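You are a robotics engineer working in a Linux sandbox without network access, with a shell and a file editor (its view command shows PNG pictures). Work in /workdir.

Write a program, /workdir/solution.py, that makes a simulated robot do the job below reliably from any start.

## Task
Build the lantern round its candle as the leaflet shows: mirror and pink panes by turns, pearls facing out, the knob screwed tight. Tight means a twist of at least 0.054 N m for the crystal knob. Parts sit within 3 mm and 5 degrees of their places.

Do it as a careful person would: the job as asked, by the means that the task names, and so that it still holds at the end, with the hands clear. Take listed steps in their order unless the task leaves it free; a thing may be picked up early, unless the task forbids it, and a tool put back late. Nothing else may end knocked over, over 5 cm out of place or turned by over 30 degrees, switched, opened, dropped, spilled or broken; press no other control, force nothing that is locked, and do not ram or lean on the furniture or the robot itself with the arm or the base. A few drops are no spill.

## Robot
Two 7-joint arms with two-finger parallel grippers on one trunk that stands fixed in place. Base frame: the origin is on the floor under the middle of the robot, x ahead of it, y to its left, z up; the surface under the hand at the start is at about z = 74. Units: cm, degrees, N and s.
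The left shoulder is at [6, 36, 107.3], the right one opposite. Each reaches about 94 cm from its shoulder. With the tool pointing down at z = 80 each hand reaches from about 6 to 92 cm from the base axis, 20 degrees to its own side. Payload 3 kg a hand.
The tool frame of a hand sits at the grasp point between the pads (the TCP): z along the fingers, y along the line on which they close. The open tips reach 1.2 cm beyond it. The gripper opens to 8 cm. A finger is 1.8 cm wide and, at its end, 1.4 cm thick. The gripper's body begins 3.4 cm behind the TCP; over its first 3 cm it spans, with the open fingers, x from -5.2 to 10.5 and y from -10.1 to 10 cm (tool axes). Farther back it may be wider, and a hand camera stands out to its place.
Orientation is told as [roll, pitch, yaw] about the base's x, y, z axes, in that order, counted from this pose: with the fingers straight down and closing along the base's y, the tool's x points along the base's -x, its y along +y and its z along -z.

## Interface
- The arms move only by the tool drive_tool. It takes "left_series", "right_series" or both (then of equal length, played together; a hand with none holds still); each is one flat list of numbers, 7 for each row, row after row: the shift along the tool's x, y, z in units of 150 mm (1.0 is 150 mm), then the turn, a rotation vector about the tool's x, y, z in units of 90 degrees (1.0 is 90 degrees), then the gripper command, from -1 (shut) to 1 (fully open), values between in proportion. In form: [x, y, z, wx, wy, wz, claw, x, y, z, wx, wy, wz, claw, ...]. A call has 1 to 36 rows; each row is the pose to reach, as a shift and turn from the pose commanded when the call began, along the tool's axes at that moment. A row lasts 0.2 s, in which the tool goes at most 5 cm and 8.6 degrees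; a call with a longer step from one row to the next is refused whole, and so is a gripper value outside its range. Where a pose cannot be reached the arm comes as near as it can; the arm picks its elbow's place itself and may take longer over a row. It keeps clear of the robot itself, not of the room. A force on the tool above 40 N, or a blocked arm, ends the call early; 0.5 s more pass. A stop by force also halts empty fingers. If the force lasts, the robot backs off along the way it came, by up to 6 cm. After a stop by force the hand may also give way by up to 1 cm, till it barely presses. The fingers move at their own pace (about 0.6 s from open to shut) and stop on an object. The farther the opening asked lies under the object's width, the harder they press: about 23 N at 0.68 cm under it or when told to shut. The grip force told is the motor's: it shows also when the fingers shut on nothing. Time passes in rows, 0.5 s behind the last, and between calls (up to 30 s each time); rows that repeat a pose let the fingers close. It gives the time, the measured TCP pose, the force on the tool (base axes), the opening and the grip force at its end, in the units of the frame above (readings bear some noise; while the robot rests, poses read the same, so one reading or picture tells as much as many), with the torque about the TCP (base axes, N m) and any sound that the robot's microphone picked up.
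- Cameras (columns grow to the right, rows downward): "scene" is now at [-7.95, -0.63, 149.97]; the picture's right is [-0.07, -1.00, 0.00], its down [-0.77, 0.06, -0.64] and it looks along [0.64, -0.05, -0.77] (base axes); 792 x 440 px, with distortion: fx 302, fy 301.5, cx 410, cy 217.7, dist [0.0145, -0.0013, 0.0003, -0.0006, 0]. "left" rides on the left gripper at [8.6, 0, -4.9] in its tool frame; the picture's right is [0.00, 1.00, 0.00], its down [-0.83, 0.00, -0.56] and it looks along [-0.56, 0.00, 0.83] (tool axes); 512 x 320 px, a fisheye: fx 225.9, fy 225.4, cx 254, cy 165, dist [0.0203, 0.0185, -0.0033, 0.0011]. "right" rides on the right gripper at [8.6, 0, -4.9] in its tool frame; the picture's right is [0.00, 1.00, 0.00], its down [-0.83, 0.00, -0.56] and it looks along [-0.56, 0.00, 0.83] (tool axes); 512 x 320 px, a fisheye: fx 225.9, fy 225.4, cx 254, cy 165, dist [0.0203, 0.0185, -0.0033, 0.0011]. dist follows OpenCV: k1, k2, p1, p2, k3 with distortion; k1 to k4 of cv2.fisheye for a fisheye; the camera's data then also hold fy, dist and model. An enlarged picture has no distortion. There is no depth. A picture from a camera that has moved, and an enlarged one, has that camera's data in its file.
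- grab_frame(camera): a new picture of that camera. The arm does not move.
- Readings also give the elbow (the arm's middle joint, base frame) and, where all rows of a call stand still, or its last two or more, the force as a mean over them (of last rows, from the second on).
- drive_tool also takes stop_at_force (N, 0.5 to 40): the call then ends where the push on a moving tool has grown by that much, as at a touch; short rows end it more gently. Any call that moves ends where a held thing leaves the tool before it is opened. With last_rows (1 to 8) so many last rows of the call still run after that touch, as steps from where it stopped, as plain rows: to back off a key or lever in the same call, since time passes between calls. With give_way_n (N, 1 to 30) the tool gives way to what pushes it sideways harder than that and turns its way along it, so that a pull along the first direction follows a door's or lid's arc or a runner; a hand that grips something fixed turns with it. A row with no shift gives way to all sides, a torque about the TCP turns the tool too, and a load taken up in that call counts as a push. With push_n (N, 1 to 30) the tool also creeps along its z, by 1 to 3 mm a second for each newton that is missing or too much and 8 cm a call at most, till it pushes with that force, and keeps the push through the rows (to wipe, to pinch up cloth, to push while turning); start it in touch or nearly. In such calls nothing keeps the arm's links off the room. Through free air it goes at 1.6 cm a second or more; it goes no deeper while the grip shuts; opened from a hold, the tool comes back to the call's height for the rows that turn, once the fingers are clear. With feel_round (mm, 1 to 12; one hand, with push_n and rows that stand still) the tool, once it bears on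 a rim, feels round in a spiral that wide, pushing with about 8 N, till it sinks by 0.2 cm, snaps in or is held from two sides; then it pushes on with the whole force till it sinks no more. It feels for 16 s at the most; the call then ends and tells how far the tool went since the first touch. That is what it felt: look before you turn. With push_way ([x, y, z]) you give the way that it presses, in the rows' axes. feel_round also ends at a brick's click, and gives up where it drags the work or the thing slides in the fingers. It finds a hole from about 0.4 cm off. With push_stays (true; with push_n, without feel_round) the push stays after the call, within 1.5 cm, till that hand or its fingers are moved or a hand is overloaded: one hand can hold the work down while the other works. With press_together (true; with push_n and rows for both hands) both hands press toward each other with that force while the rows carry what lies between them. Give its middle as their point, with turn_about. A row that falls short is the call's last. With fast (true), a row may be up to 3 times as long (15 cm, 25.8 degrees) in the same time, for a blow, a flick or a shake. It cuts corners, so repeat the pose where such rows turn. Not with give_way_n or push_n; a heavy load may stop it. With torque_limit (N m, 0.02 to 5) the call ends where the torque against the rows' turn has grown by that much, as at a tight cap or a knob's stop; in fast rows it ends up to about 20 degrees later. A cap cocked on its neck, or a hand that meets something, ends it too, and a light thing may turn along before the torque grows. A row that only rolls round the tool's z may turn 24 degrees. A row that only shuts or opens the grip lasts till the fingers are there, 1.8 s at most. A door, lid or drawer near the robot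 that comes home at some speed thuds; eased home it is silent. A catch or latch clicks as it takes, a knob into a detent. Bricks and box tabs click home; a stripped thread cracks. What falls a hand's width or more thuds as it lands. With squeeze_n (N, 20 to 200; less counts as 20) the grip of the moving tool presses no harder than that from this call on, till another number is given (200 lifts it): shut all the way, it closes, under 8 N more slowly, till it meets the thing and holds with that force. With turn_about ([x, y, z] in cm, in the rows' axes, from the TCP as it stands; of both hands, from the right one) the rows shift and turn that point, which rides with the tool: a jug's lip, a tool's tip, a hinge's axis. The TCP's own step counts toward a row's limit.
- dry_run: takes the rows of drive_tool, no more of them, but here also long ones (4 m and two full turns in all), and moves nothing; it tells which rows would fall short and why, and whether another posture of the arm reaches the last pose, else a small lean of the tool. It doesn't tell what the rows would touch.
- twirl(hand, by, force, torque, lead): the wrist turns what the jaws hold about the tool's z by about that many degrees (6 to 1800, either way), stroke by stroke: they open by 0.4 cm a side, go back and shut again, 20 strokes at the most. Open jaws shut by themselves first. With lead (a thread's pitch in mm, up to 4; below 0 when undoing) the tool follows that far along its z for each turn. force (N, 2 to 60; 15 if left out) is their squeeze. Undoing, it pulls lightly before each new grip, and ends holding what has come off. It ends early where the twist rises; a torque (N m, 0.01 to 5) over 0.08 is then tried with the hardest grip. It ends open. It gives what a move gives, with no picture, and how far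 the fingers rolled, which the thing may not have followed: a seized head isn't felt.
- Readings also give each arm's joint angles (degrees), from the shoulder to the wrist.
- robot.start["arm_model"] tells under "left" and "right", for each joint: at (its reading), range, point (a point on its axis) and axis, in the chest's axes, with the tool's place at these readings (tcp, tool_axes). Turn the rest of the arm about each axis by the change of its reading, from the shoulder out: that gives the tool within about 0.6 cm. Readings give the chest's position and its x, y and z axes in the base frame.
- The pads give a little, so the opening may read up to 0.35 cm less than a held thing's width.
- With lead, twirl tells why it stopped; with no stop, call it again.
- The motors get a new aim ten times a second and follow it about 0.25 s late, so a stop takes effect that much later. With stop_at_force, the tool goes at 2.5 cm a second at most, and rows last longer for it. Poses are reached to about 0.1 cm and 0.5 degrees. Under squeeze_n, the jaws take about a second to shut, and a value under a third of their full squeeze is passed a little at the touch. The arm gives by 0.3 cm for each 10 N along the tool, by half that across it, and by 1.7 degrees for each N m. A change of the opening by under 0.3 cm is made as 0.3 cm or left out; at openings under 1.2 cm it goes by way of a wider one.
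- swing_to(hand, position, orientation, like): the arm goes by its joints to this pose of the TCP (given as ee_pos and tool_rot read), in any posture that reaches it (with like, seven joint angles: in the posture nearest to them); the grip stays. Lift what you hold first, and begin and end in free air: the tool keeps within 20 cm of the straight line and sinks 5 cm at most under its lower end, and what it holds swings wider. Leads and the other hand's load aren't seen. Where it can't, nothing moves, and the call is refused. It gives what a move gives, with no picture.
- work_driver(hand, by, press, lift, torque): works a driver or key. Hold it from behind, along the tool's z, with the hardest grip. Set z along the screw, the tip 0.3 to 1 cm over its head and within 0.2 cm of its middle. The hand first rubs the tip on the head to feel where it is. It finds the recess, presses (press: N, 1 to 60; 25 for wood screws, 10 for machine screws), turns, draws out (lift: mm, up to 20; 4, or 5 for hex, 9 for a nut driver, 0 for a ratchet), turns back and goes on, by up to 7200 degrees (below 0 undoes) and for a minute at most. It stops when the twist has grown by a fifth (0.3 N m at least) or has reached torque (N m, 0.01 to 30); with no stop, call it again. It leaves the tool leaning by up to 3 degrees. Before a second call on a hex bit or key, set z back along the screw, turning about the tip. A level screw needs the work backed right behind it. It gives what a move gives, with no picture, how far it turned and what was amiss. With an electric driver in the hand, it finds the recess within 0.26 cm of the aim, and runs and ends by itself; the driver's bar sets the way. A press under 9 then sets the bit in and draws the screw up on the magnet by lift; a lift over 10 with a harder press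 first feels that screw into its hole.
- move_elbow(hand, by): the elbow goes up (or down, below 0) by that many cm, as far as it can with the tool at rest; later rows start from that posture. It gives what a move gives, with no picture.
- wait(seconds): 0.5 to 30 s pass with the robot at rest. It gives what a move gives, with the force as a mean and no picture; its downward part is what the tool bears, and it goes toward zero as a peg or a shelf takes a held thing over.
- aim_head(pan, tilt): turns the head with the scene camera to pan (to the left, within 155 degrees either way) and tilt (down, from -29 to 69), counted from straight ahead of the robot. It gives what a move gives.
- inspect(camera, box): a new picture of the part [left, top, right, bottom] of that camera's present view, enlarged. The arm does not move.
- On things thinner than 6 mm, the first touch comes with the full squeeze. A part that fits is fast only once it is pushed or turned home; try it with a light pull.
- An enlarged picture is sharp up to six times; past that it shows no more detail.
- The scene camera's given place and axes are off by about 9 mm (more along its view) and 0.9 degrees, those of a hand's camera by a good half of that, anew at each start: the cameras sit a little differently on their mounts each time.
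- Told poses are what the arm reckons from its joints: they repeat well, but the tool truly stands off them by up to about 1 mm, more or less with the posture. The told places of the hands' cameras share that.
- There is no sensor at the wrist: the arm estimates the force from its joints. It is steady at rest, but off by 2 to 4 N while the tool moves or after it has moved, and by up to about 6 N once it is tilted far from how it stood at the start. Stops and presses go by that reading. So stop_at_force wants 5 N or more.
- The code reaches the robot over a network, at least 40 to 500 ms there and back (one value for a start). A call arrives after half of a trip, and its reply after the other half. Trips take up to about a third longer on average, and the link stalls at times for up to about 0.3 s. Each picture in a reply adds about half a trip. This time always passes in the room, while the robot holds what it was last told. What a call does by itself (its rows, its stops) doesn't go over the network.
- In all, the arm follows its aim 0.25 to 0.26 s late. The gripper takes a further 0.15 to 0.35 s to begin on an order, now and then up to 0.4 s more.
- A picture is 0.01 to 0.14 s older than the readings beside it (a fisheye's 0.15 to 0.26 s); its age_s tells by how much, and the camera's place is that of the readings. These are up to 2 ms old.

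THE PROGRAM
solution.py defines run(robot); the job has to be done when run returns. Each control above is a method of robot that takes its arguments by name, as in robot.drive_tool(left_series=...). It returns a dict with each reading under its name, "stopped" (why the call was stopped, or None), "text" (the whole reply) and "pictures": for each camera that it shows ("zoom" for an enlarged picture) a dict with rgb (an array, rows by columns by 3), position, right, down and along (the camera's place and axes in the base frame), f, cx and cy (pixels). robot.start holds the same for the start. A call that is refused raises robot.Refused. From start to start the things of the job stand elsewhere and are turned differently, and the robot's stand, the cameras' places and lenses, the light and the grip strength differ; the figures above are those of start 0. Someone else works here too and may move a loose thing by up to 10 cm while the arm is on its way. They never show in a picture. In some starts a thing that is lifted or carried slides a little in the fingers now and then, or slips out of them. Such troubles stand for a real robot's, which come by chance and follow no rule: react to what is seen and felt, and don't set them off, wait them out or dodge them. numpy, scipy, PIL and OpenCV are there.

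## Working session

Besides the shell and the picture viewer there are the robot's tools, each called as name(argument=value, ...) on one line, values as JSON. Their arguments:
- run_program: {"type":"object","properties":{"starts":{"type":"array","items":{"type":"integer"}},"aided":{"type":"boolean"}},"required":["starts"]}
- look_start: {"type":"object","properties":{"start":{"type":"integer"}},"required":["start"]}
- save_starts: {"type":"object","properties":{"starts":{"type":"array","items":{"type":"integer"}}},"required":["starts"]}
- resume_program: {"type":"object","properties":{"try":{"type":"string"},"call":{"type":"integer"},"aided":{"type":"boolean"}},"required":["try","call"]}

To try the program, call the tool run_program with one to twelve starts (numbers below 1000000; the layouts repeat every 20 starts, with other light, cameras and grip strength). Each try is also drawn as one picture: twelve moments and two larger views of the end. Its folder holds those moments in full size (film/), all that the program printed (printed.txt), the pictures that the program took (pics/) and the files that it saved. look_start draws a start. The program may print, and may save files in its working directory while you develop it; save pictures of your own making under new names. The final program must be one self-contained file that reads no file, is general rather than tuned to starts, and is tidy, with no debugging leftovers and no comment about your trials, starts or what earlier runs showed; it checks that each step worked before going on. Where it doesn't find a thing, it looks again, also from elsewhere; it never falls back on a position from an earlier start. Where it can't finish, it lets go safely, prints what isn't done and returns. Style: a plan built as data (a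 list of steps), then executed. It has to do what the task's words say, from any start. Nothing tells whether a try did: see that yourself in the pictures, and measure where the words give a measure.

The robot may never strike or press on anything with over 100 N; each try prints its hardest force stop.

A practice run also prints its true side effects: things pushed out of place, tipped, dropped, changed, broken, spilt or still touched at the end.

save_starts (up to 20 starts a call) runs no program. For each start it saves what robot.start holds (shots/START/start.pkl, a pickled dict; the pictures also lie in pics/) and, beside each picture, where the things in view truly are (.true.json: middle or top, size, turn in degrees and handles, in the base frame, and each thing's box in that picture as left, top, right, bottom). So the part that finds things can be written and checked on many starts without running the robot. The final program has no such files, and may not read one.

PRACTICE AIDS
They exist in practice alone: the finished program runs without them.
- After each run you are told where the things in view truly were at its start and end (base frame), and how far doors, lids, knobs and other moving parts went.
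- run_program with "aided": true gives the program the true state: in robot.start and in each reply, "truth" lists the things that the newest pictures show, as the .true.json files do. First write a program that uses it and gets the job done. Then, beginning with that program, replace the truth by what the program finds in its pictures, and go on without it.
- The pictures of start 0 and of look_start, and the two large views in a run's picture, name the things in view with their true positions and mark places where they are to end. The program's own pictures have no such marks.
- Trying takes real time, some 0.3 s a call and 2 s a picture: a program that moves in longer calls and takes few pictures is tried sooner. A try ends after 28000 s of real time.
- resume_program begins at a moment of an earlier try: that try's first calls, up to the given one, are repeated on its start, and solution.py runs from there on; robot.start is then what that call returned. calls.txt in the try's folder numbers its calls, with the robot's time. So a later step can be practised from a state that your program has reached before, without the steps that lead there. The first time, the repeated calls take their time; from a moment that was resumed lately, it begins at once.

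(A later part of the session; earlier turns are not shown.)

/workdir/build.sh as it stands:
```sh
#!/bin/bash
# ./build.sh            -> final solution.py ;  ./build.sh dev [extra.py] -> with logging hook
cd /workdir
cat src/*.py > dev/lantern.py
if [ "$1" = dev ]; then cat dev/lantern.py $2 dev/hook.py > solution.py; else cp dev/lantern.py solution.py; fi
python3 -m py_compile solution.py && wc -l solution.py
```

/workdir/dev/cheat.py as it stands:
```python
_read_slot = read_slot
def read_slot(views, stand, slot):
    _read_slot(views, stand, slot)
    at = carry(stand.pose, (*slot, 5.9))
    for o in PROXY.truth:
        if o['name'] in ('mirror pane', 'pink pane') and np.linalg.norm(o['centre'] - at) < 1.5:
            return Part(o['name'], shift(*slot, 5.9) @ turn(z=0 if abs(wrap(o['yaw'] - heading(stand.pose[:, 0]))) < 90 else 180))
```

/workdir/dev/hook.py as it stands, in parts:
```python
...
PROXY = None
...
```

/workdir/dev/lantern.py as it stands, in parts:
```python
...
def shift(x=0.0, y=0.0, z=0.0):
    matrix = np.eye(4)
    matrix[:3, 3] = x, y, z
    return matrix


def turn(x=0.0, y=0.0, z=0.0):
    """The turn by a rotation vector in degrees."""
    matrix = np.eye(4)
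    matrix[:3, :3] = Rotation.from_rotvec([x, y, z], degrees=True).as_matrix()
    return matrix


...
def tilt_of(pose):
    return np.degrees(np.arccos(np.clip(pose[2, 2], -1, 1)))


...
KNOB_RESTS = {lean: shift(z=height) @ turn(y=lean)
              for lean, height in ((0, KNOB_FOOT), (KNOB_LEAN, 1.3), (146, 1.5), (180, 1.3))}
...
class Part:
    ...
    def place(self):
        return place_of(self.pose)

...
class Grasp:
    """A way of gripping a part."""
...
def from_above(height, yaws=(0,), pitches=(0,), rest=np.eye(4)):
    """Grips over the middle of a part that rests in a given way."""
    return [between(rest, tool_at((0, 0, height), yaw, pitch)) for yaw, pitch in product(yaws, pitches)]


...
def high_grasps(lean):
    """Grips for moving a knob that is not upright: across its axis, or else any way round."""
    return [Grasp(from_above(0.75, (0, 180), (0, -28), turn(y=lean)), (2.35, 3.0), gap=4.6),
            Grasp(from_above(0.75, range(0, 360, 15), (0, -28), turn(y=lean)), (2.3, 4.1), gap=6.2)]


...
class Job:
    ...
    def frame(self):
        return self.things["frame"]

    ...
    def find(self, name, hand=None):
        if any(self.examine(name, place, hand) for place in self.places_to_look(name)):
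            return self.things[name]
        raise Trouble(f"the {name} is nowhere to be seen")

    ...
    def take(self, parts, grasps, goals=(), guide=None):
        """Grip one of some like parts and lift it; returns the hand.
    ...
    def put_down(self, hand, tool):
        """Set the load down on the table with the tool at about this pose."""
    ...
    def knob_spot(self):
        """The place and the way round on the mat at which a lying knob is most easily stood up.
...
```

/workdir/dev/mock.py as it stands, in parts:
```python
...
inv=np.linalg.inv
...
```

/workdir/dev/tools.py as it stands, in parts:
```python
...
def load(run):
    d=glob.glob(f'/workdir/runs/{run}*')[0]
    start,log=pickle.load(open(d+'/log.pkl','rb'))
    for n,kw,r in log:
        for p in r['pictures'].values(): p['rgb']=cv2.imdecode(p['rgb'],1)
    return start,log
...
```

```bash
cd /workdir; cat > dev/x_facet.py <<'E'


# ================= experiment: lay the knob on a facet or on its head first, to practise righting it
_upright, _ONCE = Job.upright_knob, []
def _upright2(job):
    if not _ONCE:
        _ONCE.append(1)
        knob = job.find('knob')
        if abs(tilt_of(knob.pose) - 80) < 10:
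            spot = job.knob_spot(); want = 146 if int(abs(job.frame.place[0]) * 10) % 3 else 180
            # ready the other way round, so that the same lean of the hand turns the collar up
            back = spot @ turn(z=180); goal = back @ KNOB_RESTS[80]
            hand = job.take([knob], high_grasps(80), [goal]); job.put_down(hand, goal @ np.linalg.inv(hand.load.pose))
            for a, b in ((80, 146), (146, 180)):
                knob = job.find('knob')
                if abs(tilt_of(knob.pose) - a) > 10 or b > want: break
                g = Grasp([from_above(0, (0,), (-22,), turn(y=a))[0] @ shift(z=-0.45)], (2.35, 3.0), gap=4.6)
                goal = back @ KNOB_RESTS[b]
                hand = job.take([knob], [g], [goal]); job.put_down(hand, goal @ np.linalg.inv(hand.load.pose))
            print('PRACTICE', want, [(o['centre'], o['tilt']) for o in PROXY.truth or () if o['name'] == 'crystal knob'])
    return _upright(job)
Job.upright_knob = _upright2
E
cat dev/trace.py dev/cheat.py dev/x_facet.py > /tmp/x.py; ./build.sh dev /tmp/x.py; timeout 570 python3 dev/mock.py 6 > /tmp/m6.txt 2>&1; grep -v scan /tmp/mock6/out.txt | sed -n '/put the roof/,/Done: set/p'; cat dev/trace.py dev/x_facet.py > /tmp/x.py; ./build.sh dev /tmp/x.py; python3 - <<'E'
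import json,glob
for k in range(20):
    T=json.load(open(glob.glob(f'/workdir/shots/{k}/pics/*scene*.true.json')[0])); T={o['name']:o for o in T['things']}
    print(k,T['crystal knob']['tilt'],T['lantern frame']['centre'],end=' | ')
E
```

```text
1832 solution.py
Done: put the roof on
   [347] identify 0.8s: knob 1.00/161 err 0.00 -0.00 -0.00 yaw -0.0 tilt 80.0/80
   [359] identify 0.8s: mat 1.00/340 at [ 60.1 -16.4  74. ]
   [363] home_in 0.2s: knob 1.00/94 err 0.00 -0.00 -0.00 yaw -0.0 tilt 80.0/80
   [365] feel right x1 short 0.00 (enough 0.30) at [ 52.3  -18.5   77.05] t 0
   [371] feel right x1 short 0.30 (enough 0.50) at [ 61.96 -20.47  77.05] t 0
   [386] identify 0.8s: knob 1.00/187 err 0.00 0.00 -0.01 yaw -0.1 tilt 80.0/80
   [390] home_in 0.2s: knob 1.00/92 err 0.01 0.01 -0.01 yaw -0.0 tilt 80.0/80
   [392] feel right x1 short 0.00 (enough 0.30) at [ 61.85 -20.58  76.71] t 0
   [398] feel right x1 short 0.29 (enough 0.50) at [ 62.18 -20.25  76.81] t 0
   [413] identify 0.8s: knob 1.00/187 err 0.00 -0.00 -0.00 yaw -0.0 tilt 146.0/146
PRACTICE 146 [(array([ 61.77, -20.66,  76.91]), 146)]
   [425] identify 0.9s: knob 1.00/187 err 0.00 -0.00 -0.00 yaw 0.0 tilt 146.0/146
   [437] identify 1.0s: mat 1.00/340 at [ 60.1 -16.4  74. ]
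   [441] home_in 0.3s: knob 1.00/104 err -0.00 -0.00 -0.00 yaw -0.0 tilt 146.0/146
   [443] feel right x1 short 0.00 (enough 0.30) at [ 61.96 -20.47  77.25] t 0
   [450] feel right x1 short 0.30 (enough 0.50) at [ 61.96 -20.47  77.25] t 0
   [466] identify 1.0s: knob 1.00/187 err 0.00 -0.00 -0.00 yaw -0.1 tilt 146.0/146
   [470] home_in 0.2s: knob 1.00/77 err -0.00 -0.00 -0.00 yaw -0.0 tilt 146.0/146
   [472] feel right x1 short 0.00 (enough 0.30) at [ 61.84 -20.59  76.92] t 0
   [478] feel right x1 short 0.10 (enough 0.50) at [ 62.15 -20.27  76.66] t 0
   [493] identify 1.1s: knob 1.00/161 err 0.00 -0.00 -0.00 yaw -0.0 tilt 80.0/80
   [497] home_in 0.3s: knob 1.00/62 err -0.00 -0.00 -0.00 yaw -0.0 tilt 80.0/80
   [499] feel right x1 short 0.00 (enough 0.30) at [ 61.84 -20.59  76.72] t 0
   [505] feel right x1 short 0.25 (enough 0.50) at [ 62.21 -20.22  77.63] t 0
   [520] identify 1.1s: knob 1.00/136 err 0.00 0.00 -0.00 yaw 0.0 tilt 0.0/0
   [524] home_in 0.2s: knob 1.00/82 err -0.00 0.00 -0.00 yaw 0.0 tilt 0.0/0
   [526] feel right x1 short 0.00 (enough 0.30) at [ 61.96 -20.47  77.45] t 0
   [537] fit_pair 0.8s: roof 0.99/464 err -0.00 -0.00 -0.00 yaw -0.0 tilt 0.0/0 | knob 1.00/182 err -0.00 -0.00 -0.00 yaw 0.0 tilt 0.0/0
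   [539] feel right x1 short 0.41 (enough 0.61) at [67.7   7.7  93.05] t 0
   [548] fit_pair 0.9s: roof 0.99/432 err -0.00 -0.00 -0.00 yaw -0.0 tilt 0.0/0 | knob 1.00/222 err -0.00 -0.00 -0.00 yaw 0.0 tilt 0.0/0
Done: set the knob on the stud
1825 solution.py
0 80 [57.9, -9.0, 79.0] | 1 80 [61.2, -2.5, 79.0] | 2 80 [48.9, -9.6, 79.0] | 3 80 [59.0, 2.7, 79.0] | 4 80 [48.7, 1.1, 79.0] | 5 0 [58.9, -2.7, 79.0] | 6 80 [67.7, 7.7, 79.0] | 7 80 [51.3, 1.3, 79.0] | 8 80 [58.3, -8.0, 79.0] | 9 0 [58.0, 1.8, 79.0] | 10 80 [55.0, -1.5, 79.0] | 11 0 [57.1, -14.9, 79.0] | 12 80 [54.3, -16.0, 79.0] | 13 0 [69.7, 4.4, 79.0] | 14 0 [67.8, -8.9, 79.0] | 15 80 [50.4, -3.0, 79.0] | 16 0 [72.4, -2.7, 79.0] | 17 80 [55.2, -3.4, 79.0] | 18 80 [61.7, -2.4, 79.0] | 19 80 [65.2, 7.9, 79.0] | 
```

run_program(starts=[126,140,141,142,143,144,147,148,150,152,157,158], aided=true)

```text
start 126: the program ran to its end; ended at 1307 s after 687 calls; force stops 1, the hardest at 40 N; side effects: none; picture: runs/027_start126/film.png
truly, at the start (base frame, cm): lantern frame middle [67.7, 7.7, 79.0], turned -136.0 degrees; pillar candle middle [52.7, -12.1, 79.3], turned -92.0 degrees; mirror pane middle [63.2, 38.3, 79.9], turned -91.0 degrees; pink pane middle [63.0, 30.3, 79.9], turned -91.0 degrees; mirror pane middle [57.2, 38.4, 79.9], turned -91.0 degrees; pink pane middle [57.0, 30.4, 79.9], turned -91.0 degrees; mirror pane middle [51.2, 38.5, 79.9], turned -91.0 degrees; pink pane middle [51.0, 30.5, 79.9], turned -91.0 degrees; lantern roof middle [67.1, -13.3, 78.8], turned 141.0 degrees; crystal knob middle [52.3, -18.5, 76.2], turned -19.0 degrees; pane stand middle [57.3, 34.4, 75.3], turned -91.0 degrees; roof stand middle [60.1, -16.4, 74.9], turned -92.0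 degrees
truly, at the end (base frame, cm): lantern frame middle [67.7, 7.7, 79.0], turned -136.0 degrees; pillar candle middle [67.7, 7.7, 79.5], turned -62.0 degrees; mirror pane middle [72.6, 8.9, 80.5], turned 104.0 degrees; pink pane middle [71.2, 4.0, 80.5], turned 44.0 degrees; mirror pane middle [66.4, 2.9, 80.5], turned -16.0 degrees; pink pane middle [69.1, 12.4, 80.5], turned -16.0 degrees; mirror pane middle [64.3, 11.3, 80.5], turned -136.0 degrees; pink pane middle [62.9, 6.4, 80.5], turned -76.0 degrees; lantern roof middle [67.7, 7.7, 87.0], turned 163.0 degrees; crystal knob middle [67.7, 7.7, 91.9], turned 57.0 degrees; pane stand middle [57.2, 34.4, 75.3], turned -91.0 degrees

start 140: the program ran to its end; ended at 633 s after 393 calls; force stops 0; side effects: ml knob is still touched; picture: runs/027_start140/film.png
truly, at the start (base frame, cm): lantern frame middle [57.9, -9.0, 79.0], turned -22.0 degrees; pillar candle middle [43.4, -28.9, 79.3], turned -86.0 degrees; mirror pane middle [53.5, 18.3, 79.9], turned -112.0 degrees; pink pane middle [50.5, 10.9, 79.9], turned -112.0 degrees; mirror pane middle [48.0, 20.6, 79.9], turned -112.0 degrees; pink pane middle [44.9, 13.2, 79.9], turned -112.0 degrees; mirror pane middle [42.4, 22.9, 79.9], turned -112.0 degrees; pink pane middle [39.4, 15.5, 79.9], turned -112.0 degrees; lantern roof middle [57.1, -26.7, 78.8], turned -14.0 degrees; crystal knob middle [43.5, -40.8, 76.2], turned 44.0 degrees; roof stand middle [51.2, -32.3, 74.9], turned -86.0 degrees; pane stand middle [46.6, 16.8, 75.3], turned -112.0 degrees; lantern leaflet middle [85.4, 15.9, 87.3], turned -77.0 degrees
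truly, at the end (base frame, cm): lantern frame middle [57.9, -9.0, 79.0], turned -22.0 degrees; pillar candle middle [57.9, -9.1, 79.5], turned -48.0 degrees; mirror pane middle [62.8, -8.4, 80.5], turned 98.0 degrees; pink pane middle [60.9, -13.0, 80.5], turned 38.0 degrees; mirror pane middle [56.0, -13.6, 80.5], turned -23.0 degrees; pink pane middle [59.8, -4.5, 80.5], turned 158.0 degrees; mirror pane middle [54.9, -5.1, 80.5], turned -142.0 degrees; pink pane middle [53.0, -9.7, 80.5], turned -82.0 degrees; lantern roof middle [57.9, -9.1, 87.0], turned 38.0 degrees; crystal knob middle [52.3, -38.1, 94.1], turned 165.0 degrees; roof stand middle [51.2, -32.3, 74.9], turned -86.0 degrees; pane stand middle [46.6, 16.8, 75.3], turned -112.0 degrees; lantern leaflet middle [85.4, 15.9, 87.3], turned -77.0 degrees

start 141: the program ran to its end; ended at 1028 s after 600 calls; force stops 0; side effects: none; picture: runs/027_start141/film.png
truly, at the start (base frame, cm): lantern frame middle [61.2, -2.5, 79.0], turned 3.0 degrees; pillar candle middle [50.3, -23.0, 79.3], turned -91.0 degrees; mirror pane middle [60.1, 21.5, 79.9], turned -95.0 degrees; pink pane middle [59.4, 13.5, 79.9], turned -95.0 degrees; mirror pane middle [54.1, 22.0, 79.9], turned -95.0 degrees; pink pane middle [53.4, 14.0, 79.9], turned -95.0 degrees; mirror pane middle [48.1, 22.5, 79.9], turned -95.0 degrees; pink pane middle [47.4, 14.5, 79.9], turned -95.0 degrees; lantern roof middle [61.2, -20.6, 78.8], turned -96.0 degrees; crystal knob middle [48.8, -32.4, 76.2], turned -64.0 degrees; pane stand middle [53.9, 18.0, 75.3], turned -95.0 degrees; roof stand middle [57.8, -27.1, 74.9], turned -91.0 degrees; lantern leaflet middle [90.6, 22.3, 87.3], turned -90.0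 degrees
truly, at the end (base frame, cm): lantern frame middle [61.2, -2.5, 79.0], turned 3.0 degrees; pillar candle middle [61.2, -2.5, 79.5], turned -87.0 degrees; mirror pane middle [65.4, 0.2, 80.5], turned 123.0 degrees; pink pane middle [65.6, -4.8, 80.5], turned 63.0 degrees; mirror pane middle [61.5, -7.5, 80.5], turned 3.0 degrees; pink pane middle [60.9, 2.5, 80.5], turned -177.0 degrees; mirror pane middle [56.8, -0.2, 80.5], turned -117.0 degrees; pink pane middle [57.1, -5.2, 80.5], turned -57.0 degrees; lantern roof middle [61.2, -2.5, 87.0], turned -119.0 degrees; crystal knob middle [61.2, -2.5, 91.9], turned -126.0 degrees; roof stand middle [57.8, -27.1, 74.9], turned -91.0 degrees

start 142: the program ran to its end; ended at 1232 s after 623 calls; force stops 0; side effects: none; picture: runs/027_start142/film.png
truly, at the start (base frame, cm): lantern frame middle [48.9, -9.6, 79.0], turned 160.0 degrees; pillar candle middle [43.1, -39.5, 79.3], turned -74.0 degrees; mirror pane middle [51.8, 15.6, 79.9], turned -92.0 degrees; pink pane middle [51.5, 7.6, 79.9], turned -92.0 degrees; mirror pane middle [45.8, 15.8, 79.9], turned -92.0 degrees; pink pane middle [45.5, 7.8, 79.9], turned -92.0 degrees; mirror pane middle [39.8, 16.1, 79.9], turned -92.0 degrees; pink pane middle [39.6, 8.1, 79.9], turned -92.0 degrees; lantern roof middle [56.9, -36.0, 78.8], turned 2.0 degrees; crystal knob middle [46.8, -44.5, 76.2], turned -163.0 degrees; lantern leaflet middle [84.7, 12.5, 87.3], turned -100.0 degrees; roof stand middle [51.4, -41.3, 74.9], turned -74.0 degrees; pane stand middle [45.9, 11.8, 75.3], turned -92.0 degrees
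truly, at the end (base frame, cm): lantern frame middle [48.9, -9.6, 79.0], turned 160.0 degrees; mirror pane middle [53.8, -8.8, 80.5], turned 101.0 degrees; pink pane middle [52.1, -13.5, 80.5], turned 40.0 degrees; mirror pane middle [47.2, -14.3, 80.5], turned -20.0 degrees; pink pane middle [50.6, -5.0, 80.5], turned 160.0 degrees; mirror pane middle [45.7, -5.8, 80.5], turned -140.0 degrees; pink pane middle [44.0, -10.5, 80.5], turned -80.0 degrees; lantern roof middle [48.9, -9.6, 87.0], turned 39.0 degrees; crystal knob middle [48.9, -9.6, 91.9], turned 87.0 degrees; roof stand middle [51.4, -41.3, 74.9], turned -74.0 degrees

start 143: the program ran to its end; ended at 1194 s after 570 calls; force stops 0; side effects: none; picture: runs/027_start143/film.png
truly, at the start (base frame, cm): lantern frame middle [59.0, 2.7, 79.0], turned -115.0 degrees; pillar candle middle [52.8, -19.4, 79.3], turned -7.0 degrees; mirror pane middle [62.9, 32.6, 79.9], turned -78.0 degrees; pink pane middle [64.5, 24.7, 79.9], turned -78.0 degrees; mirror pane middle [57.0, 31.3, 79.9], turned -78.0 degrees; pink pane middle [58.7, 23.5, 79.9], turned -78.0 degrees; mirror pane middle [51.1, 30.1, 79.9], turned -78.0 degrees; pink pane middle [52.8, 22.2, 79.9], turned -78.0 degrees; lantern roof middle [65.3, -18.7, 78.8], turned -29.0 degrees; crystal knob middle [48.7, -28.1, 76.2], turned -45.0 degrees; roof stand middle [57.8, -22.6, 74.9], turned -92.0 degrees; pane stand middle [58.0, 27.4, 75.3], turned -78.0 degrees
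truly, at the end (base frame, cm): lantern frame middle [59.0, 2.7, 79.0], turned -115.0 degrees; pillar candle middle [59.0, 2.7, 79.5], turned -2.0 degrees; mirror pane middle [63.1, 5.6, 80.5], turned 125.0 degrees; pink pane middle [63.5, 0.6, 80.5], turned 65.0 degrees; mirror pane middle [59.4, -2.2, 80.5], turned 5.0 degrees; pink pane middle [58.6, 7.7, 80.5], turned -175.0 degrees; mirror pane middle [54.5, 4.8, 80.5], turned -115.0 degrees; pink pane middle [54.9, -0.2, 80.5], turned -55.0 degrees; lantern roof middle [59.0, 2.7, 87.0], turned -56.0 degrees; crystal knob middle [59.0, 2.7, 91.9], turned 82.0 degrees; pane stand middle [58.0, 27.4, 75.3], turned -78.0 degrees

start 144: the program ran to its end; ended at 1059 s after 610 calls; force stops 0; side effects: none; picture: runs/027_start144/film.png
truly, at the start (base frame, cm): lantern frame middle [48.7, 1.1, 79.0], turned 96.0 degrees; pillar candle middle [44.3, -23.8, 79.3], turned 17.0 degrees; mirror pane middle [52.9, 26.9, 79.9], turned -72.0 degrees; pink pane middle [55.3, 19.2, 79.9], turned -72.0 degrees; mirror pane middle [47.2, 25.1, 79.9], turned -72.0 degrees; pink pane middle [49.6, 17.4, 79.9], turned -72.0 degrees; mirror pane middle [41.5, 23.2, 79.9], turned -72.0 degrees; pink pane middle [43.9, 15.6, 79.9], turned -72.0 degrees; lantern roof middle [58.3, -17.4, 78.5], turned 35.0 degrees; crystal knob middle [41.6, -33.7, 76.2], turned -33.0 degrees; pane stand middle [48.6, 21.3, 75.3], turned -72.0 degrees; roof stand middle [49.5, -27.0, 74.9], turned -90.0 degrees; lantern leaflet middle [78.6, 30.7, 87.3], turned -88.0 degrees
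truly, at the end (base frame, cm): lantern frame middle [48.6, 1.0, 79.0], turned 96.0 degrees; pillar candle middle [48.7, 1.0, 79.5], turned 53.0 degrees; mirror pane middle [53.6, 1.6, 80.5], turned 96.0 degrees; pink pane middle [51.6, -3.0, 80.5], turned 36.0 degrees; mirror pane middle [46.6, -3.5, 80.5], turned -24.0 degrees; pink pane middle [50.7, 5.6, 80.5], turned 156.0 degrees; mirror pane middle [45.8, 5.2, 80.5], turned -144.0 degrees; pink pane middle [43.7, 0.5, 80.5], turned -84.0 degrees; lantern roof middle [48.6, 1.0, 87.0], turned 34.0 degrees; crystal knob middle [48.6, 1.0, 91.9], turned 99.0 degrees; roof stand middle [49.5, -27.0, 74.9], turned -90.0 degrees; pane stand middle [48.6, 21.3, 75.3], turned -72.0 degrees

start 147: the program ran to its end; ended at 493 s after 331 calls; force stops 0; side effects: none; picture: runs/027_start147/film.png
truly, at the start (base frame, cm): lantern frame middle [51.3, 1.3, 79.0], turned 117.0 degrees; pillar candle middle [36.5, -18.3, 79.3], turned -89.0 degrees; mirror pane middle [48.5, 28.4, 79.9], turned -109.0 degrees; pink pane middle [45.8, 20.9, 79.9], turned -109.0 degrees; mirror pane middle [42.8, 30.4, 79.9], turned -109.0 degrees; pink pane middle [40.2, 22.9, 79.9], turned -109.0 degrees; mirror pane middle [37.1, 32.4, 79.9], turned -109.0 degrees; pink pane middle [34.5, 24.8, 79.9], turned -109.0 degrees; lantern roof middle [53.1, -17.0, 78.7], turned -15.0 degrees; crystal knob middle [40.9, -24.0, 76.2], turned 173.0 degrees; pane stand middle [41.7, 26.6, 75.3], turned -109.0 degrees; lantern leaflet middle [78.7, 20.9, 87.3], turned -88.0 degrees; roof stand middle [44.0, -22.1, 74.9], turned -89.0 degrees
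truly, at the end (base frame, cm): lantern frame middle [51.5, 1.1, 79.0], turned 117.0 degrees; pillar candle middle [51.5, 1.1, 79.5], turned -107.0 degrees; mirror pane middle [55.9, 3.5, 80.5], turned 117.0 degrees; pink pane middle [45.9, 20.9, 79.9], turned -109.0 degrees; mirror pane middle [51.3, -3.8, 80.5], turned -3.0 degrees; pink pane middle [40.2, 22.8, 79.9], turned -109.0 degrees; mirror pane middle [47.3, 3.9, 80.5], turned -123.0 degrees; pink pane middle [34.3, 24.8, 79.9], turned -109.0 degrees; lantern roof middle [53.1, -17.0, 78.7], turned -15.0 degrees; crystal knob middle [40.9, -24.0, 76.2], turned 173.0 degrees; pane stand middle [41.7, 26.6, 75.3], turned -109.0 degrees; roof stand middle [44.0, -22.1, 74.9], turned -89.0 degrees

start 148: the program ran to its end; ended at 1066 s after 611 calls; force stops 0; side effects: none; picture: runs/027_start148/film.png
truly, at the start (base frame, cm): lantern frame middle [58.3, -8.0, 79.0], turned 108.0 degrees; pillar candle middle [50.8, -28.7, 79.3], turned -86.0 degrees; mirror pane middle [63.4, 15.4, 79.9], turned -98.0 degrees; pink pane middle [62.3, 7.5, 79.9], turned -98.0 degrees; mirror pane middle [57.5, 16.2, 79.9], turned -98.0 degrees; pink pane middle [56.4, 8.3, 79.9], turned -98.0 degrees; mirror pane middle [51.6, 17.1, 79.9], turned -98.0 degrees; pink pane middle [50.5, 9.1, 79.9], turned -98.0 degrees; lantern roof middle [65.1, -38.3, 78.8], turned -37.0 degrees; crystal knob middle [52.3, -39.8, 76.2], turned 170.0 degrees; pane stand middle [57.1, 12.2, 75.3], turned -98.0 degrees; roof stand middle [58.6, -32.2, 74.9], turned -86.0 degrees; lantern leaflet middle [89.8, 12.5, 87.3], turned -78.0 degrees
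truly, at the end (base frame, cm): lantern frame middle [58.3, -8.0, 79.0], turned 108.0 degrees; pillar candle middle [58.3, -8.0, 79.5], turned -98.0 degrees; mirror pane middle [63.0, -6.5, 80.5], turned 108.0 degrees; pink pane middle [62.0, -11.4, 80.5], turned 48.0 degrees; mirror pane middle [57.2, -12.9, 80.5], turned -12.0 degrees; pink pane middle [59.3, -3.1, 80.5], turned 168.0 degrees; mirror pane middle [54.6, -4.6, 80.5], turned -132.0 degrees; pink pane middle [53.5, -9.4, 80.5], turned -72.0 degrees; lantern roof middle [58.3, -8.0, 87.0], turned -14.0 degrees; crystal knob middle [58.3, -8.0, 91.9], turned 68.0 degrees; roof stand middle [58.6, -32.1, 74.9], turned -86.0 degrees

start 150: the program ran to its end; ended at 1078 s after 575 calls; force stops 0; side effects: none; picture: runs/027_start150/film.png
truly, at the start (base frame, cm): lantern frame middle [55.0, -1.5, 79.0], turned 56.0 degrees; pillar candle middle [46.0, -23.1, 79.3], turned -93.0 degrees; mirror pane middle [62.0, 25.2, 79.9], turned -90.0 degrees; pink pane middle [62.0, 17.2, 79.9], turned -90.0 degrees; mirror pane middle [56.0, 25.2, 79.9], turned -90.0 degrees; pink pane middle [56.0, 17.2, 79.9], turned -90.0 degrees; mirror pane middle [50.0, 25.2, 79.9], turned -90.0 degrees; pink pane middle [50.0, 17.2, 79.9], turned -90.0 degrees; lantern roof middle [58.3, -27.9, 78.8], turned -93.0 degrees; crystal knob middle [47.5, -34.9, 76.2], turned 155.0 degrees; pane stand middle [56.2, 21.2, 75.3], turned -90.0 degrees; roof stand middle [53.3, -27.6, 74.9], turned -93.0 degrees
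truly, at the end (base frame, cm): lantern frame middle [55.0, -1.5, 79.0], turned 55.0 degrees; pillar candle middle [55.1, -1.6, 79.5], turned -98.0 degrees; mirror pane middle [59.5, 0.6, 80.5], turned 115.0 degrees; pink pane middle [59.1, -4.3, 80.5], turned 55.0 degrees; mirror pane middle [54.6, -6.5, 80.5], turned -5.0 degrees; pink pane middle [55.4, 3.5, 80.5], turned 175.0 degrees; mirror pane middle [50.9, 1.4, 80.5], turned -125.0 degrees; pink pane middle [50.5, -3.6, 80.5], turned -65.0 degrees; lantern roof middle [55.0, -1.5, 87.0], turned -66.0 degrees; crystal knob middle [55.0, -1.5, 91.9], turned 20.0 degrees; roof stand middle [53.3, -27.6, 74.9], turned -93.0 degrees

start 152: the program ran to its end; ended at 1053 s after 590 calls; force stops 0; side effects: none; picture: runs/027_start152/film.png
truly, at the start (base frame, cm): lantern frame middle [54.3, -16.0, 79.0], turned 57.0 degrees; pillar candle middle [41.7, -32.7, 79.3], turned -106.0 degrees; mirror pane middle [54.1, 13.5, 79.9], turned -90.0 degrees; pink pane middle [54.0, 5.5, 79.9], turned -90.0 degrees; mirror pane middle [48.1, 13.5, 79.9], turned -90.0 degrees; pink pane middle [48.0, 5.5, 79.9], turned -90.0 degrees; mirror pane middle [42.1, 13.6, 79.9], turned -90.0 degrees; pink pane middle [42.0, 5.6, 79.9], turned -90.0 degrees; lantern roof middle [57.1, -45.6, 78.8], turned -179.0 degrees; crystal knob middle [46.8, -41.6, 76.2], turned 27.0 degrees; roof stand middle [50.6, -37.1, 74.9], turned -87.0 degrees; lantern leaflet middle [78.9, 18.3, 87.3], turned -79.0 degrees; pane stand middle [48.3, 9.5, 75.3], turned -90.0 degrees
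truly, at the end (base frame, cm): lantern frame middle [54.2, -16.1, 79.0], turned 52.0 degrees; pillar candle middle [54.2, -16.1, 79.5], turned -98.0 degrees; mirror pane middle [58.8, -14.2, 80.5], turned 112.0 degrees; pink pane middle [58.2, -19.2, 80.5], turned 52.0 degrees; mirror pane middle [53.6, -21.1, 80.5], turned -8.0 degrees; pink pane middle [54.9, -11.1, 80.5], turned 172.0 degrees; mirror pane middle [50.3, -13.0, 80.5], turned -128.0 degrees; pink pane middle [49.6, -18.0, 80.5], turned -68.0 degrees; lantern roof middle [54.2, -16.1, 87.0], turned -129.0 degrees; crystal knob middle [54.2, -16.1, 91.9], turned 106.0 degrees; roof stand middle [50.6, -37.1, 74.9], turned -87.0 degrees

start 157: the program ran to its end; ended at 1098 s after 603 calls; force stops 0; side effects: none; picture: runs/027_start157/film.png
truly, at the start (base frame, cm): lantern frame middle [55.2, -3.4, 79.0], turned -174.0 degrees; pillar candle middle [47.2, -24.9, 79.3], turned -82.0 degrees; mirror pane middle [60.4, 22.3, 79.9], turned -104.0 degrees; pink pane middle [58.5, 14.5, 79.9], turned -104.0 degrees; mirror pane middle [54.6, 23.7, 79.9], turned -104.0 degrees; pink pane middle [52.6, 16.0, 79.9], turned -104.0 degrees; mirror pane middle [48.7, 25.2, 79.9], turned -104.0 degrees; pink pane middle [46.8, 17.4, 79.9], turned -104.0 degrees; lantern roof middle [62.6, -19.0, 78.6], turned 105.0 degrees; crystal knob middle [50.8, -32.4, 76.2], turned -177.0 degrees; pane stand middle [53.8, 19.8, 75.3], turned -104.0 degrees; roof stand middle [55.2, -27.9, 74.9], turned -82.0 degrees
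truly, at the end (base frame, cm): lantern frame middle [55.2, -3.4, 79.0], turned -174.0 degrees; pillar candle middle [55.2, -3.3, 79.5], turned -77.0 degrees; mirror pane middle [59.2, -0.4, 80.5], turned 126.0 degrees; pink pane middle [59.7, -5.4, 80.5], turned 66.0 degrees; mirror pane middle [55.6, -8.3, 80.5], turned 6.0 degrees; pink pane middle [54.7, 1.6, 80.5], turned -174.0 degrees; mirror pane middle [50.6, -1.3, 80.5], turned -114.0 degrees; pink pane middle [51.1, -6.2, 80.5], turned -54.0 degrees; lantern roof middle [55.2, -3.3, 87.0], turned 65.0 degrees; crystal knob middle [55.2, -3.3, 91.9], turned 52.0 degrees; roof stand middle [55.2, -27.9, 74.9], turned -82.0 degrees

start 158: the program ran to its end; ended at 1159 s after 609 calls; force stops 0; side effects: none; picture: runs/027_start158/film.png
truly, at the start (base frame, cm): lantern frame middle [61.7, -2.4, 79.0], turned 68.0 degrees; pillar candle middle [50.5, -22.1, 79.3], turned -80.0 degrees; mirror pane middle [63.3, 26.0, 79.9], turned -96.0 degrees; pink pane middle [62.5, 18.0, 79.9], turned -96.0 degrees; mirror pane middle [57.3, 26.6, 79.9], turned -96.0 degrees; pink pane middle [56.5, 18.6, 79.9], turned -96.0 degrees; mirror pane middle [51.3, 27.2, 79.9], turned -96.0 degrees; pink pane middle [50.5, 19.2, 79.9], turned -96.0 degrees; lantern roof middle [66.7, -28.0, 78.8], turned -108.0 degrees; crystal knob middle [53.6, -31.3, 76.2], turned -142.0 degrees; roof stand middle [58.6, -24.8, 74.9], turned -80.0 degrees; pane stand middle [57.1, 22.6, 75.3], turned -96.0 degrees
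truly, at the end (base frame, cm): lantern frame middle [61.7, -2.4, 79.0], turned 67.0 degrees; pillar candle middle [61.7, -2.5, 79.5], turned -73.0 degrees; mirror pane middle [65.6, 0.6, 80.5], turned 127.0 degrees; pink pane middle [66.3, -4.3, 80.5], turned 68.0 degrees; mirror pane middle [62.3, -7.4, 80.5], turned 8.0 degrees; pink pane middle [61.0, 2.6, 80.5], turned -173.0 degrees; mirror pane middle [57.1, -0.5, 80.5], turned -112.0 degrees; pink pane middle [57.7, -5.4, 80.5], turned -53.0 degrees; lantern roof middle [61.7, -2.4, 87.0], turned -114.0 degrees; crystal knob middle [61.7, -2.4, 91.9], turned 64.0 degrees; roof stand middle [58.6, -24.8, 74.9], turned -80.0 degrees
```

```bash
cd /workdir; for k in 140 147; do echo == $k; grep -v scan runs/027_start$k/out.txt | tail -48 | cut -c1-230; done
```

```text
== 140
   [240] fit_pair 1.3s: frame 0.88/864 err 0.02 -0.00 0.15 yaw -0.4 tilt 0.0/0 | pink pane 0.66/328 err 0.03 0.09 0.10 yaw -0.3 tilt 0.0/0
Done: slide a pink pane into side 0
   [245] home_in 0.3s: stand 1.00/217 err 0.05 0.04 0.07 yaw -0.5 tilt 0.0/0
   [247] feel left x1 short 0.02 (enough 0.30) at [45.13 13.13 83.61] t 394.1
   [259] fit_pair 1.5s: frame 0.90/926 err 0.02 0.01 0.14 yaw -0.4 tilt 0.0/0 | pink pane 0.75/450 err -0.01 -0.07 0.15 yaw -0.4 tilt 0.5/0
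   [261] feel left x1 short 0.45 (enough 0.60) at [59.75 -4.63 84.26] t 418.7
   [271] fit_pair 1.4s: frame 0.90/892 err 0.02 -0.01 0.16 yaw -0.4 tilt 0.0/0 | pink pane 0.78/278 err 0.05 -0.05 0.13 yaw -0.4 tilt 0.0/0
Done: slide a pink pane into side 2
   [276] home_in 0.3s: stand 1.00/217 err 0.06 0.04 0.07 yaw -0.5 tilt 0.0/0
   [278] feel left x1 short 0.08 (enough 0.30) at [39.58 15.38 83.57] t 441.1
   [289] fit_pair 1.6s: frame 0.87/914 err 0.04 -0.01 0.16 yaw -0.4 tilt 0.0/0 | pink pane 0.71/460 err 0.08 0.05 0.13 yaw -0.3 tilt 0.4/0
   [291] feel left x1 short 0.43 (enough 0.60) at [53.11 -9.61 84.23] t 463.9
   [300] fit_pair 1.5s: frame 0.87/888 err 0.06 -0.00 0.14 yaw -0.4 tilt 0.0/0 | pink pane 0.73/319 err 0.06 0.06 0.11 yaw -0.4 tilt 0.0/0
Done: slide a pink pane into side 4
   [315] identify 1.7s: roof 0.83/441 err -0.00 0.09 0.16 yaw -0.4 tilt 0.0/0
   [319] home_in 0.3s: roof 0.85/209 err 0.04 0.12 0.16 yaw -0.2 tilt 0.1/0
   [321] feel right x1 short 0.09 (enough 0.30) at [ 57.22 -26.57  81.45] t 511.6
   [332] fit_pair 1.7s: frame 0.69/641 err -0.05 0.08 0.17 yaw -0.3 tilt 0.0/0 | roof 0.86/341 err -0.01 0.16 0.16 yaw 0.3 tilt 0.1/0
   [334] feel right x1 short 0.39 (enough 0.60) at [57.91 -8.95 89.66] t 534.4
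   [343] home_in 0.5s: roof 0.81/424 err 0.00 0.14 0.18 yaw -0.3 tilt 0.2/0
Done: put the roof on
   [355] identify 1.2s: knob 0.92/161 err -0.01 0.10 0.16 yaw 0.9 tilt 80.0/80
   [368] identify 1.1s: mat 0.99/321 err -0.02 0.07 0.04 yaw 0.2 tilt 0.0/0
   [373] home_in 0.3s: knob 0.99/93 err -0.08 0.14 0.16 yaw 0.1 tilt 80.0/80
   [375] feel right x1 short 0.06 (enough 0.30) at [ 43.12 -40.99  77.16] t 608.5
   [380] drive_tool: right hand out of reach, approached as far as the arm can: row 1 (row 1: joint 1, 6 at its end (1 is at the shoulder); short by 0.7 cm and 8.0 degrees)
  set the knob on the stud: the right hand did not get to [ 59. -36.  82.]: it is out of reach
   [381] drive_tool: right hand out of reach, approached as far as the arm can: row 9 (row 9: joint 1, 6 at its end (1 is at the shoulder); short by 1.0 cm and 1.0 degrees)
   [382] drive_tool: right hand out of reach, approached as far as the arm can: row 6 (row 6: joint 6, 7 at its end (1 is at the shoulder); short by 0.8 cm and 8.0 degrees)
  set the knob on the stud: the right hand did not get to [ 43. -41.  82.]: it is out of reach
   [383] drive_tool: right hand out of reach, approached as far as the arm can: row 1 (row 1: joint 6, 7 at its end (1 is at the shoulder); short by 0.9 cm and 1.0 degrees)
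   [384] drive_tool: right hand out of reach, approached as far as the arm can: row 1 (row 1: joint 6, 7 at its end (1 is at the shoulder); short by 0.6 cm and 6.0 degrees)
  set the knob on the stud: the right hand did not get to [ 43. -41.  82.]: it is out of reach
   [385] drive_tool: right hand out of reach, approached as far as the arm can: row 1 (row 1: joint 6, 7 at its end (1 is at the shoulder); short by 0.9 cm and 0.0 degrees)
   [386] drive_tool: right hand out of reach, approached as far as the arm can: row 1 (row 1: joint 6, 7 at its end (1 is at the shoulder); short by 0.7 cm and 6.0 degrees)
  set the knob on the stud: the right hand did not get to [ 43. -41.  82.]: it is out of reach
   [387] drive_tool: right hand out of reach, approached as far as the arm can: row 1 (row 1: joint 6, 7 at its end (1 is at the shoulder); short by 0.8 cm and 0.0 degrees)
   [388] drive_tool: right hand out of reach, approached as far as the arm can: row 1 (row 1: joint 6, 7 at its end (1 is at the shoulder); short by 0.7 cm and 6.0 degrees)
  set the knob on the stud: the right hand did not get to [ 43. -41.  82.]: it is out of reach
   [389] drive_tool: right hand out of reach, approached as far as the arm can: row 1 (row 1: joint 6, 7 at its end (1 is at the shoulder); short by 1.1 cm and 1.0 degrees)
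   [390] drive_tool: right hand out of reach, approached as far as the arm can: row 1 (row 1: joint 6, 7 at its end (1 is at the shoulder); short by 0.7 cm and 6.0 degrees)
  set the knob on the stud: the right hand did not get to [ 43. -41.  82.]: it is out of reach
   [391] drive_tool: right hand out of reach, approached as far as the arm can: row 1 (row 1: joint 6, 7 at its end (1 is at the shoulder); short by 0.9 cm and 1.0 degrees)
   [392] drive_tool: right hand out of reach, approached as far as the arm can: row 1 (row 1: joint 6, 7 at its end (1 is at the shoulder); short by 0.7 cm and 6.0 degrees)
  set the knob on the stud: the right hand did not get to [ 43. -41.  82.]: it is out of reach
   [393] drive_tool: right hand out of reach, approached as far as the arm can: row 1 (row 1: joint 6, 7 at its end (1 is at the shoulder); short by 0.7 cm and 6.0 degrees)
  the right hand did not get to [ 43. -41.  82.]: it is out of reach
Not done: set the knob on the stud; screw the knob tight; take the hands away
== 147
   [119] read_slot 0.0s: (-4, 0) pink pane 0.00/0 err 0.08 -0.07 0.03 yaw 0.1 tilt 0.0/0
   [119] read_slot 0.0s: (4, 0) mirror pane 0.00/0 err 0.07 -0.00 0.03 yaw 0.1 tilt 0.0/0
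   [119] read_slot 0.0s: (-4, 6) pink pane 0.00/0 err 0.46 -0.15 0.03 yaw -179.9 tilt 0.0/0
   [119] read_slot 0.0s: (4, 6) mirror pane 0.00/0 err 0.09 -0.06 0.03 yaw 0.1 tilt 0.0/0
   [124] home_in 0.3s: stand 0.93/172 err 0.05 -0.07 0.03 yaw 0.1 tilt 0.0/0
   [126] feel left x1 short 0.06 (enough 0.30) at [48.76 28.42 83.57] t 207.8
   [137] fit_pair 1.2s: frame 0.88/1079 err 0.13 -0.06 0.06 yaw -0.0 tilt 0.0/0 | mirror pane 0.85/343 err 0.17 0.01 0.01 yaw 1.8 tilt 0.3/0
   [139] feel left x1 short 0.34 (enough 0.60) at [55.66  3.46 84.16] t 232.8
   [148] fit_pair 1.0s: frame 0.88/1097 err 0.13 -0.06 0.08 yaw -0.1 tilt 0.0/0 | mirror pane 0.74/236 err 0.05 -0.11 0.10 yaw 1.0 tilt 0.0/0
Done: slide a mirror pane into side 1
   [153] home_in 0.3s: stand 0.96/152 err -0.01 -0.06 0.03 yaw 0.1 tilt 0.0/0
   [155] feel left x1 short 0.09 (enough 0.30) at [43.07 30.29 83.6 ] t 252.7
   [166] fit_pair 1.4s: frame 0.86/1015 err 0.15 -0.05 0.06 yaw -0.0 tilt 0.0/0 | mirror pane 0.95/420 err 0.12 0.01 0.02 yaw 1.2 tilt 0.3/0
   [168] feel left x1 short 0.40 (enough 0.60) at [51.18 -3.46 84.21] t 276.6
   [178] fit_pair 1.1s: frame 0.89/1002 err 0.15 -0.04 0.07 yaw -0.1 tilt 0.0/0 | mirror pane 0.81/409 err 0.14 -0.01 0.06 yaw 1.0 tilt 0.0/0
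Done: slide a mirror pane into side 5
   [183] home_in 0.3s: stand 0.99/193 err 0.02 -0.06 0.03 yaw 0.1 tilt 0.0/0
   [185] feel left x1 short 0.04 (enough 0.30) at [37.32 32.25 83.55] t 299.3
   [196] fit_pair 1.2s: frame 0.87/981 err 0.11 -0.02 0.06 yaw -0.1 tilt 0.0/0 | mirror pane 0.93/382 err 0.09 -0.10 0.05 yaw 1.7 tilt 0.2/0
   [198] feel left x1 short 0.40 (enough 0.60) at [47.34  3.94 84.17] t 321.3
   [207] fit_pair 1.3s: frame 0.83/983 err 0.13 -0.02 0.06 yaw -0.2 tilt 0.0/0 | mirror pane 0.77/244 err 0.05 -0.06 0.06 yaw 0.9 tilt 0.0/0
Done: slide a mirror pane into side 3
   [213] home_in 0.2s: stand 0.97/214 err -0.02 -0.02 0.03 yaw 0.1 tilt 0.0/0
   [215] feel left x1 short 0.11 (enough 0.30) at [34.82 24.76 83.59] t 342.4
   [225] fit_pair 1.3s: frame 0.83/903 err 0.11 -0.03 0.09 yaw -0.2 tilt 0.0/0 | pink pane 0.53/458 err 0.14 -0.31 0.17 yaw 179.9 tilt 2.0/0
   [232] fit_pair 1.5s: frame 0.85/894 err 0.08 -0.01 0.05 yaw -0.2 tilt 0.0/0 | pink pane 0.48/436 err 0.02 -0.26 0.12 yaw 179.5 tilt 0.2/2
  slide a pink pane into side 0: the pink pane does not hang in the fingers as it should
   [241] fit_pair 1.4s: frame 0.85/872 err 0.08 -0.01 0.05 yaw -0.3 tilt 0.0/0 | pink pane 0.53/556 err 0.16 -0.06 -1.65 yaw 179.2 tilt 3.2/0
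   [248] fit_pair 1.4s: frame 0.85/855 err 0.07 -0.02 0.08 yaw -0.2 tilt 0.0/0 | pink pane 0.51/542 err 0.03 -0.54 -1.54 yaw 178.4 tilt 7.8/3
   [255] fit_pair 1.5s: frame 0.86/907 err 0.08 -0.05 0.06 yaw -0.2 tilt 0.0/0 | pink pane 0.52/582 err 0.18 -0.16 -1.63 yaw -179.9 tilt 3.0/5
   [262] fit_pair 1.6s: frame 0.85/885 err 0.10 -0.02 0.07 yaw -0.2 tilt 0.0/0 | pink pane 0.50/579 err 0.09 -0.13 -1.70 yaw -179.7 tilt 0.8/2
  slide a pink pane into side 0: the pink pane does not hang in the fingers as it should
   [271] fit_pair 1.5s: frame 0.84/925 err 0.08 -0.02 0.06 yaw -0.2 tilt 0.0/0 | pink pane 0.57/443 err 0.04 -0.23 0.12 yaw 179.9 tilt 0.7/0
   [274] feel left x2 short 9.31 (enough 0.60) at [55.73 -1.29 93.01] t 409.7
  slide a pink pane into side 0: the pink pane stuck 8.9 cm over its place
   [283] fit_pair 1.5s: frame 0.84/904 err 0.08 -0.02 0.06 yaw -0.2 tilt 0.0/0 | pink pane 0.56/455 err 0.06 -0.27 0.11 yaw 179.5 tilt 1.9/0
   [289] feel left x5 short 4.15 (enough 0.60) at [55.69 -1.12 87.87] t 430.3
  slide a pink pane into side 0: the pink pane stuck 3.8 cm over its place
   [298] fit_pair 1.4s: frame 0.84/881 err 0.04 0.01 0.08 yaw 0.7 tilt 0.0/0 | pink pane 0.48/548 err 0.29 -0.45 -1.52 yaw 179.9 tilt 1.5/0
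  slide a pink pane into side 0: the pink pane does not hang in the fingers as it should
   [306] fit_pair 1.4s: frame 0.84/929 err 0.03 -0.01 0.05 yaw 0.6 tilt 0.0/0 | pink pane 0.52/603 err 0.14 -0.23 -3.16 yaw 179.5 tilt 0.5/0
   [309] feel left x2 short 9.16 (enough 3.74) at [55.83 -1.35 93.  ] t 455.6
  slide a pink pane into side 0: the pink pane stuck 5.6 cm over its place
   [318] fit_pair 1.5s: frame 0.82/903 err 0.00 0.01 0.06 yaw 0.6 tilt 0.0/0 | pink pane 0.53/442 err 0.00 -0.25 0.17 yaw 179.7 tilt 1.1/1
   [321] feel left x2 short 9.31 (enough 0.60) at [55.87 -1.42 92.97] t 471.6
  slide a pink pane into side 0: the pink pane stuck 8.9 cm over its place
   [326] feel left x2 short 2.32 (enough 0.50) at [34.85 24.76 85.61] t 479.9
Not done: slide a pink pane into side 0; slide a pink pane into side 2; slide a pink pane into side 4; put the roof on; set the knob on the stud; screw the knob tight; take the hands away
```

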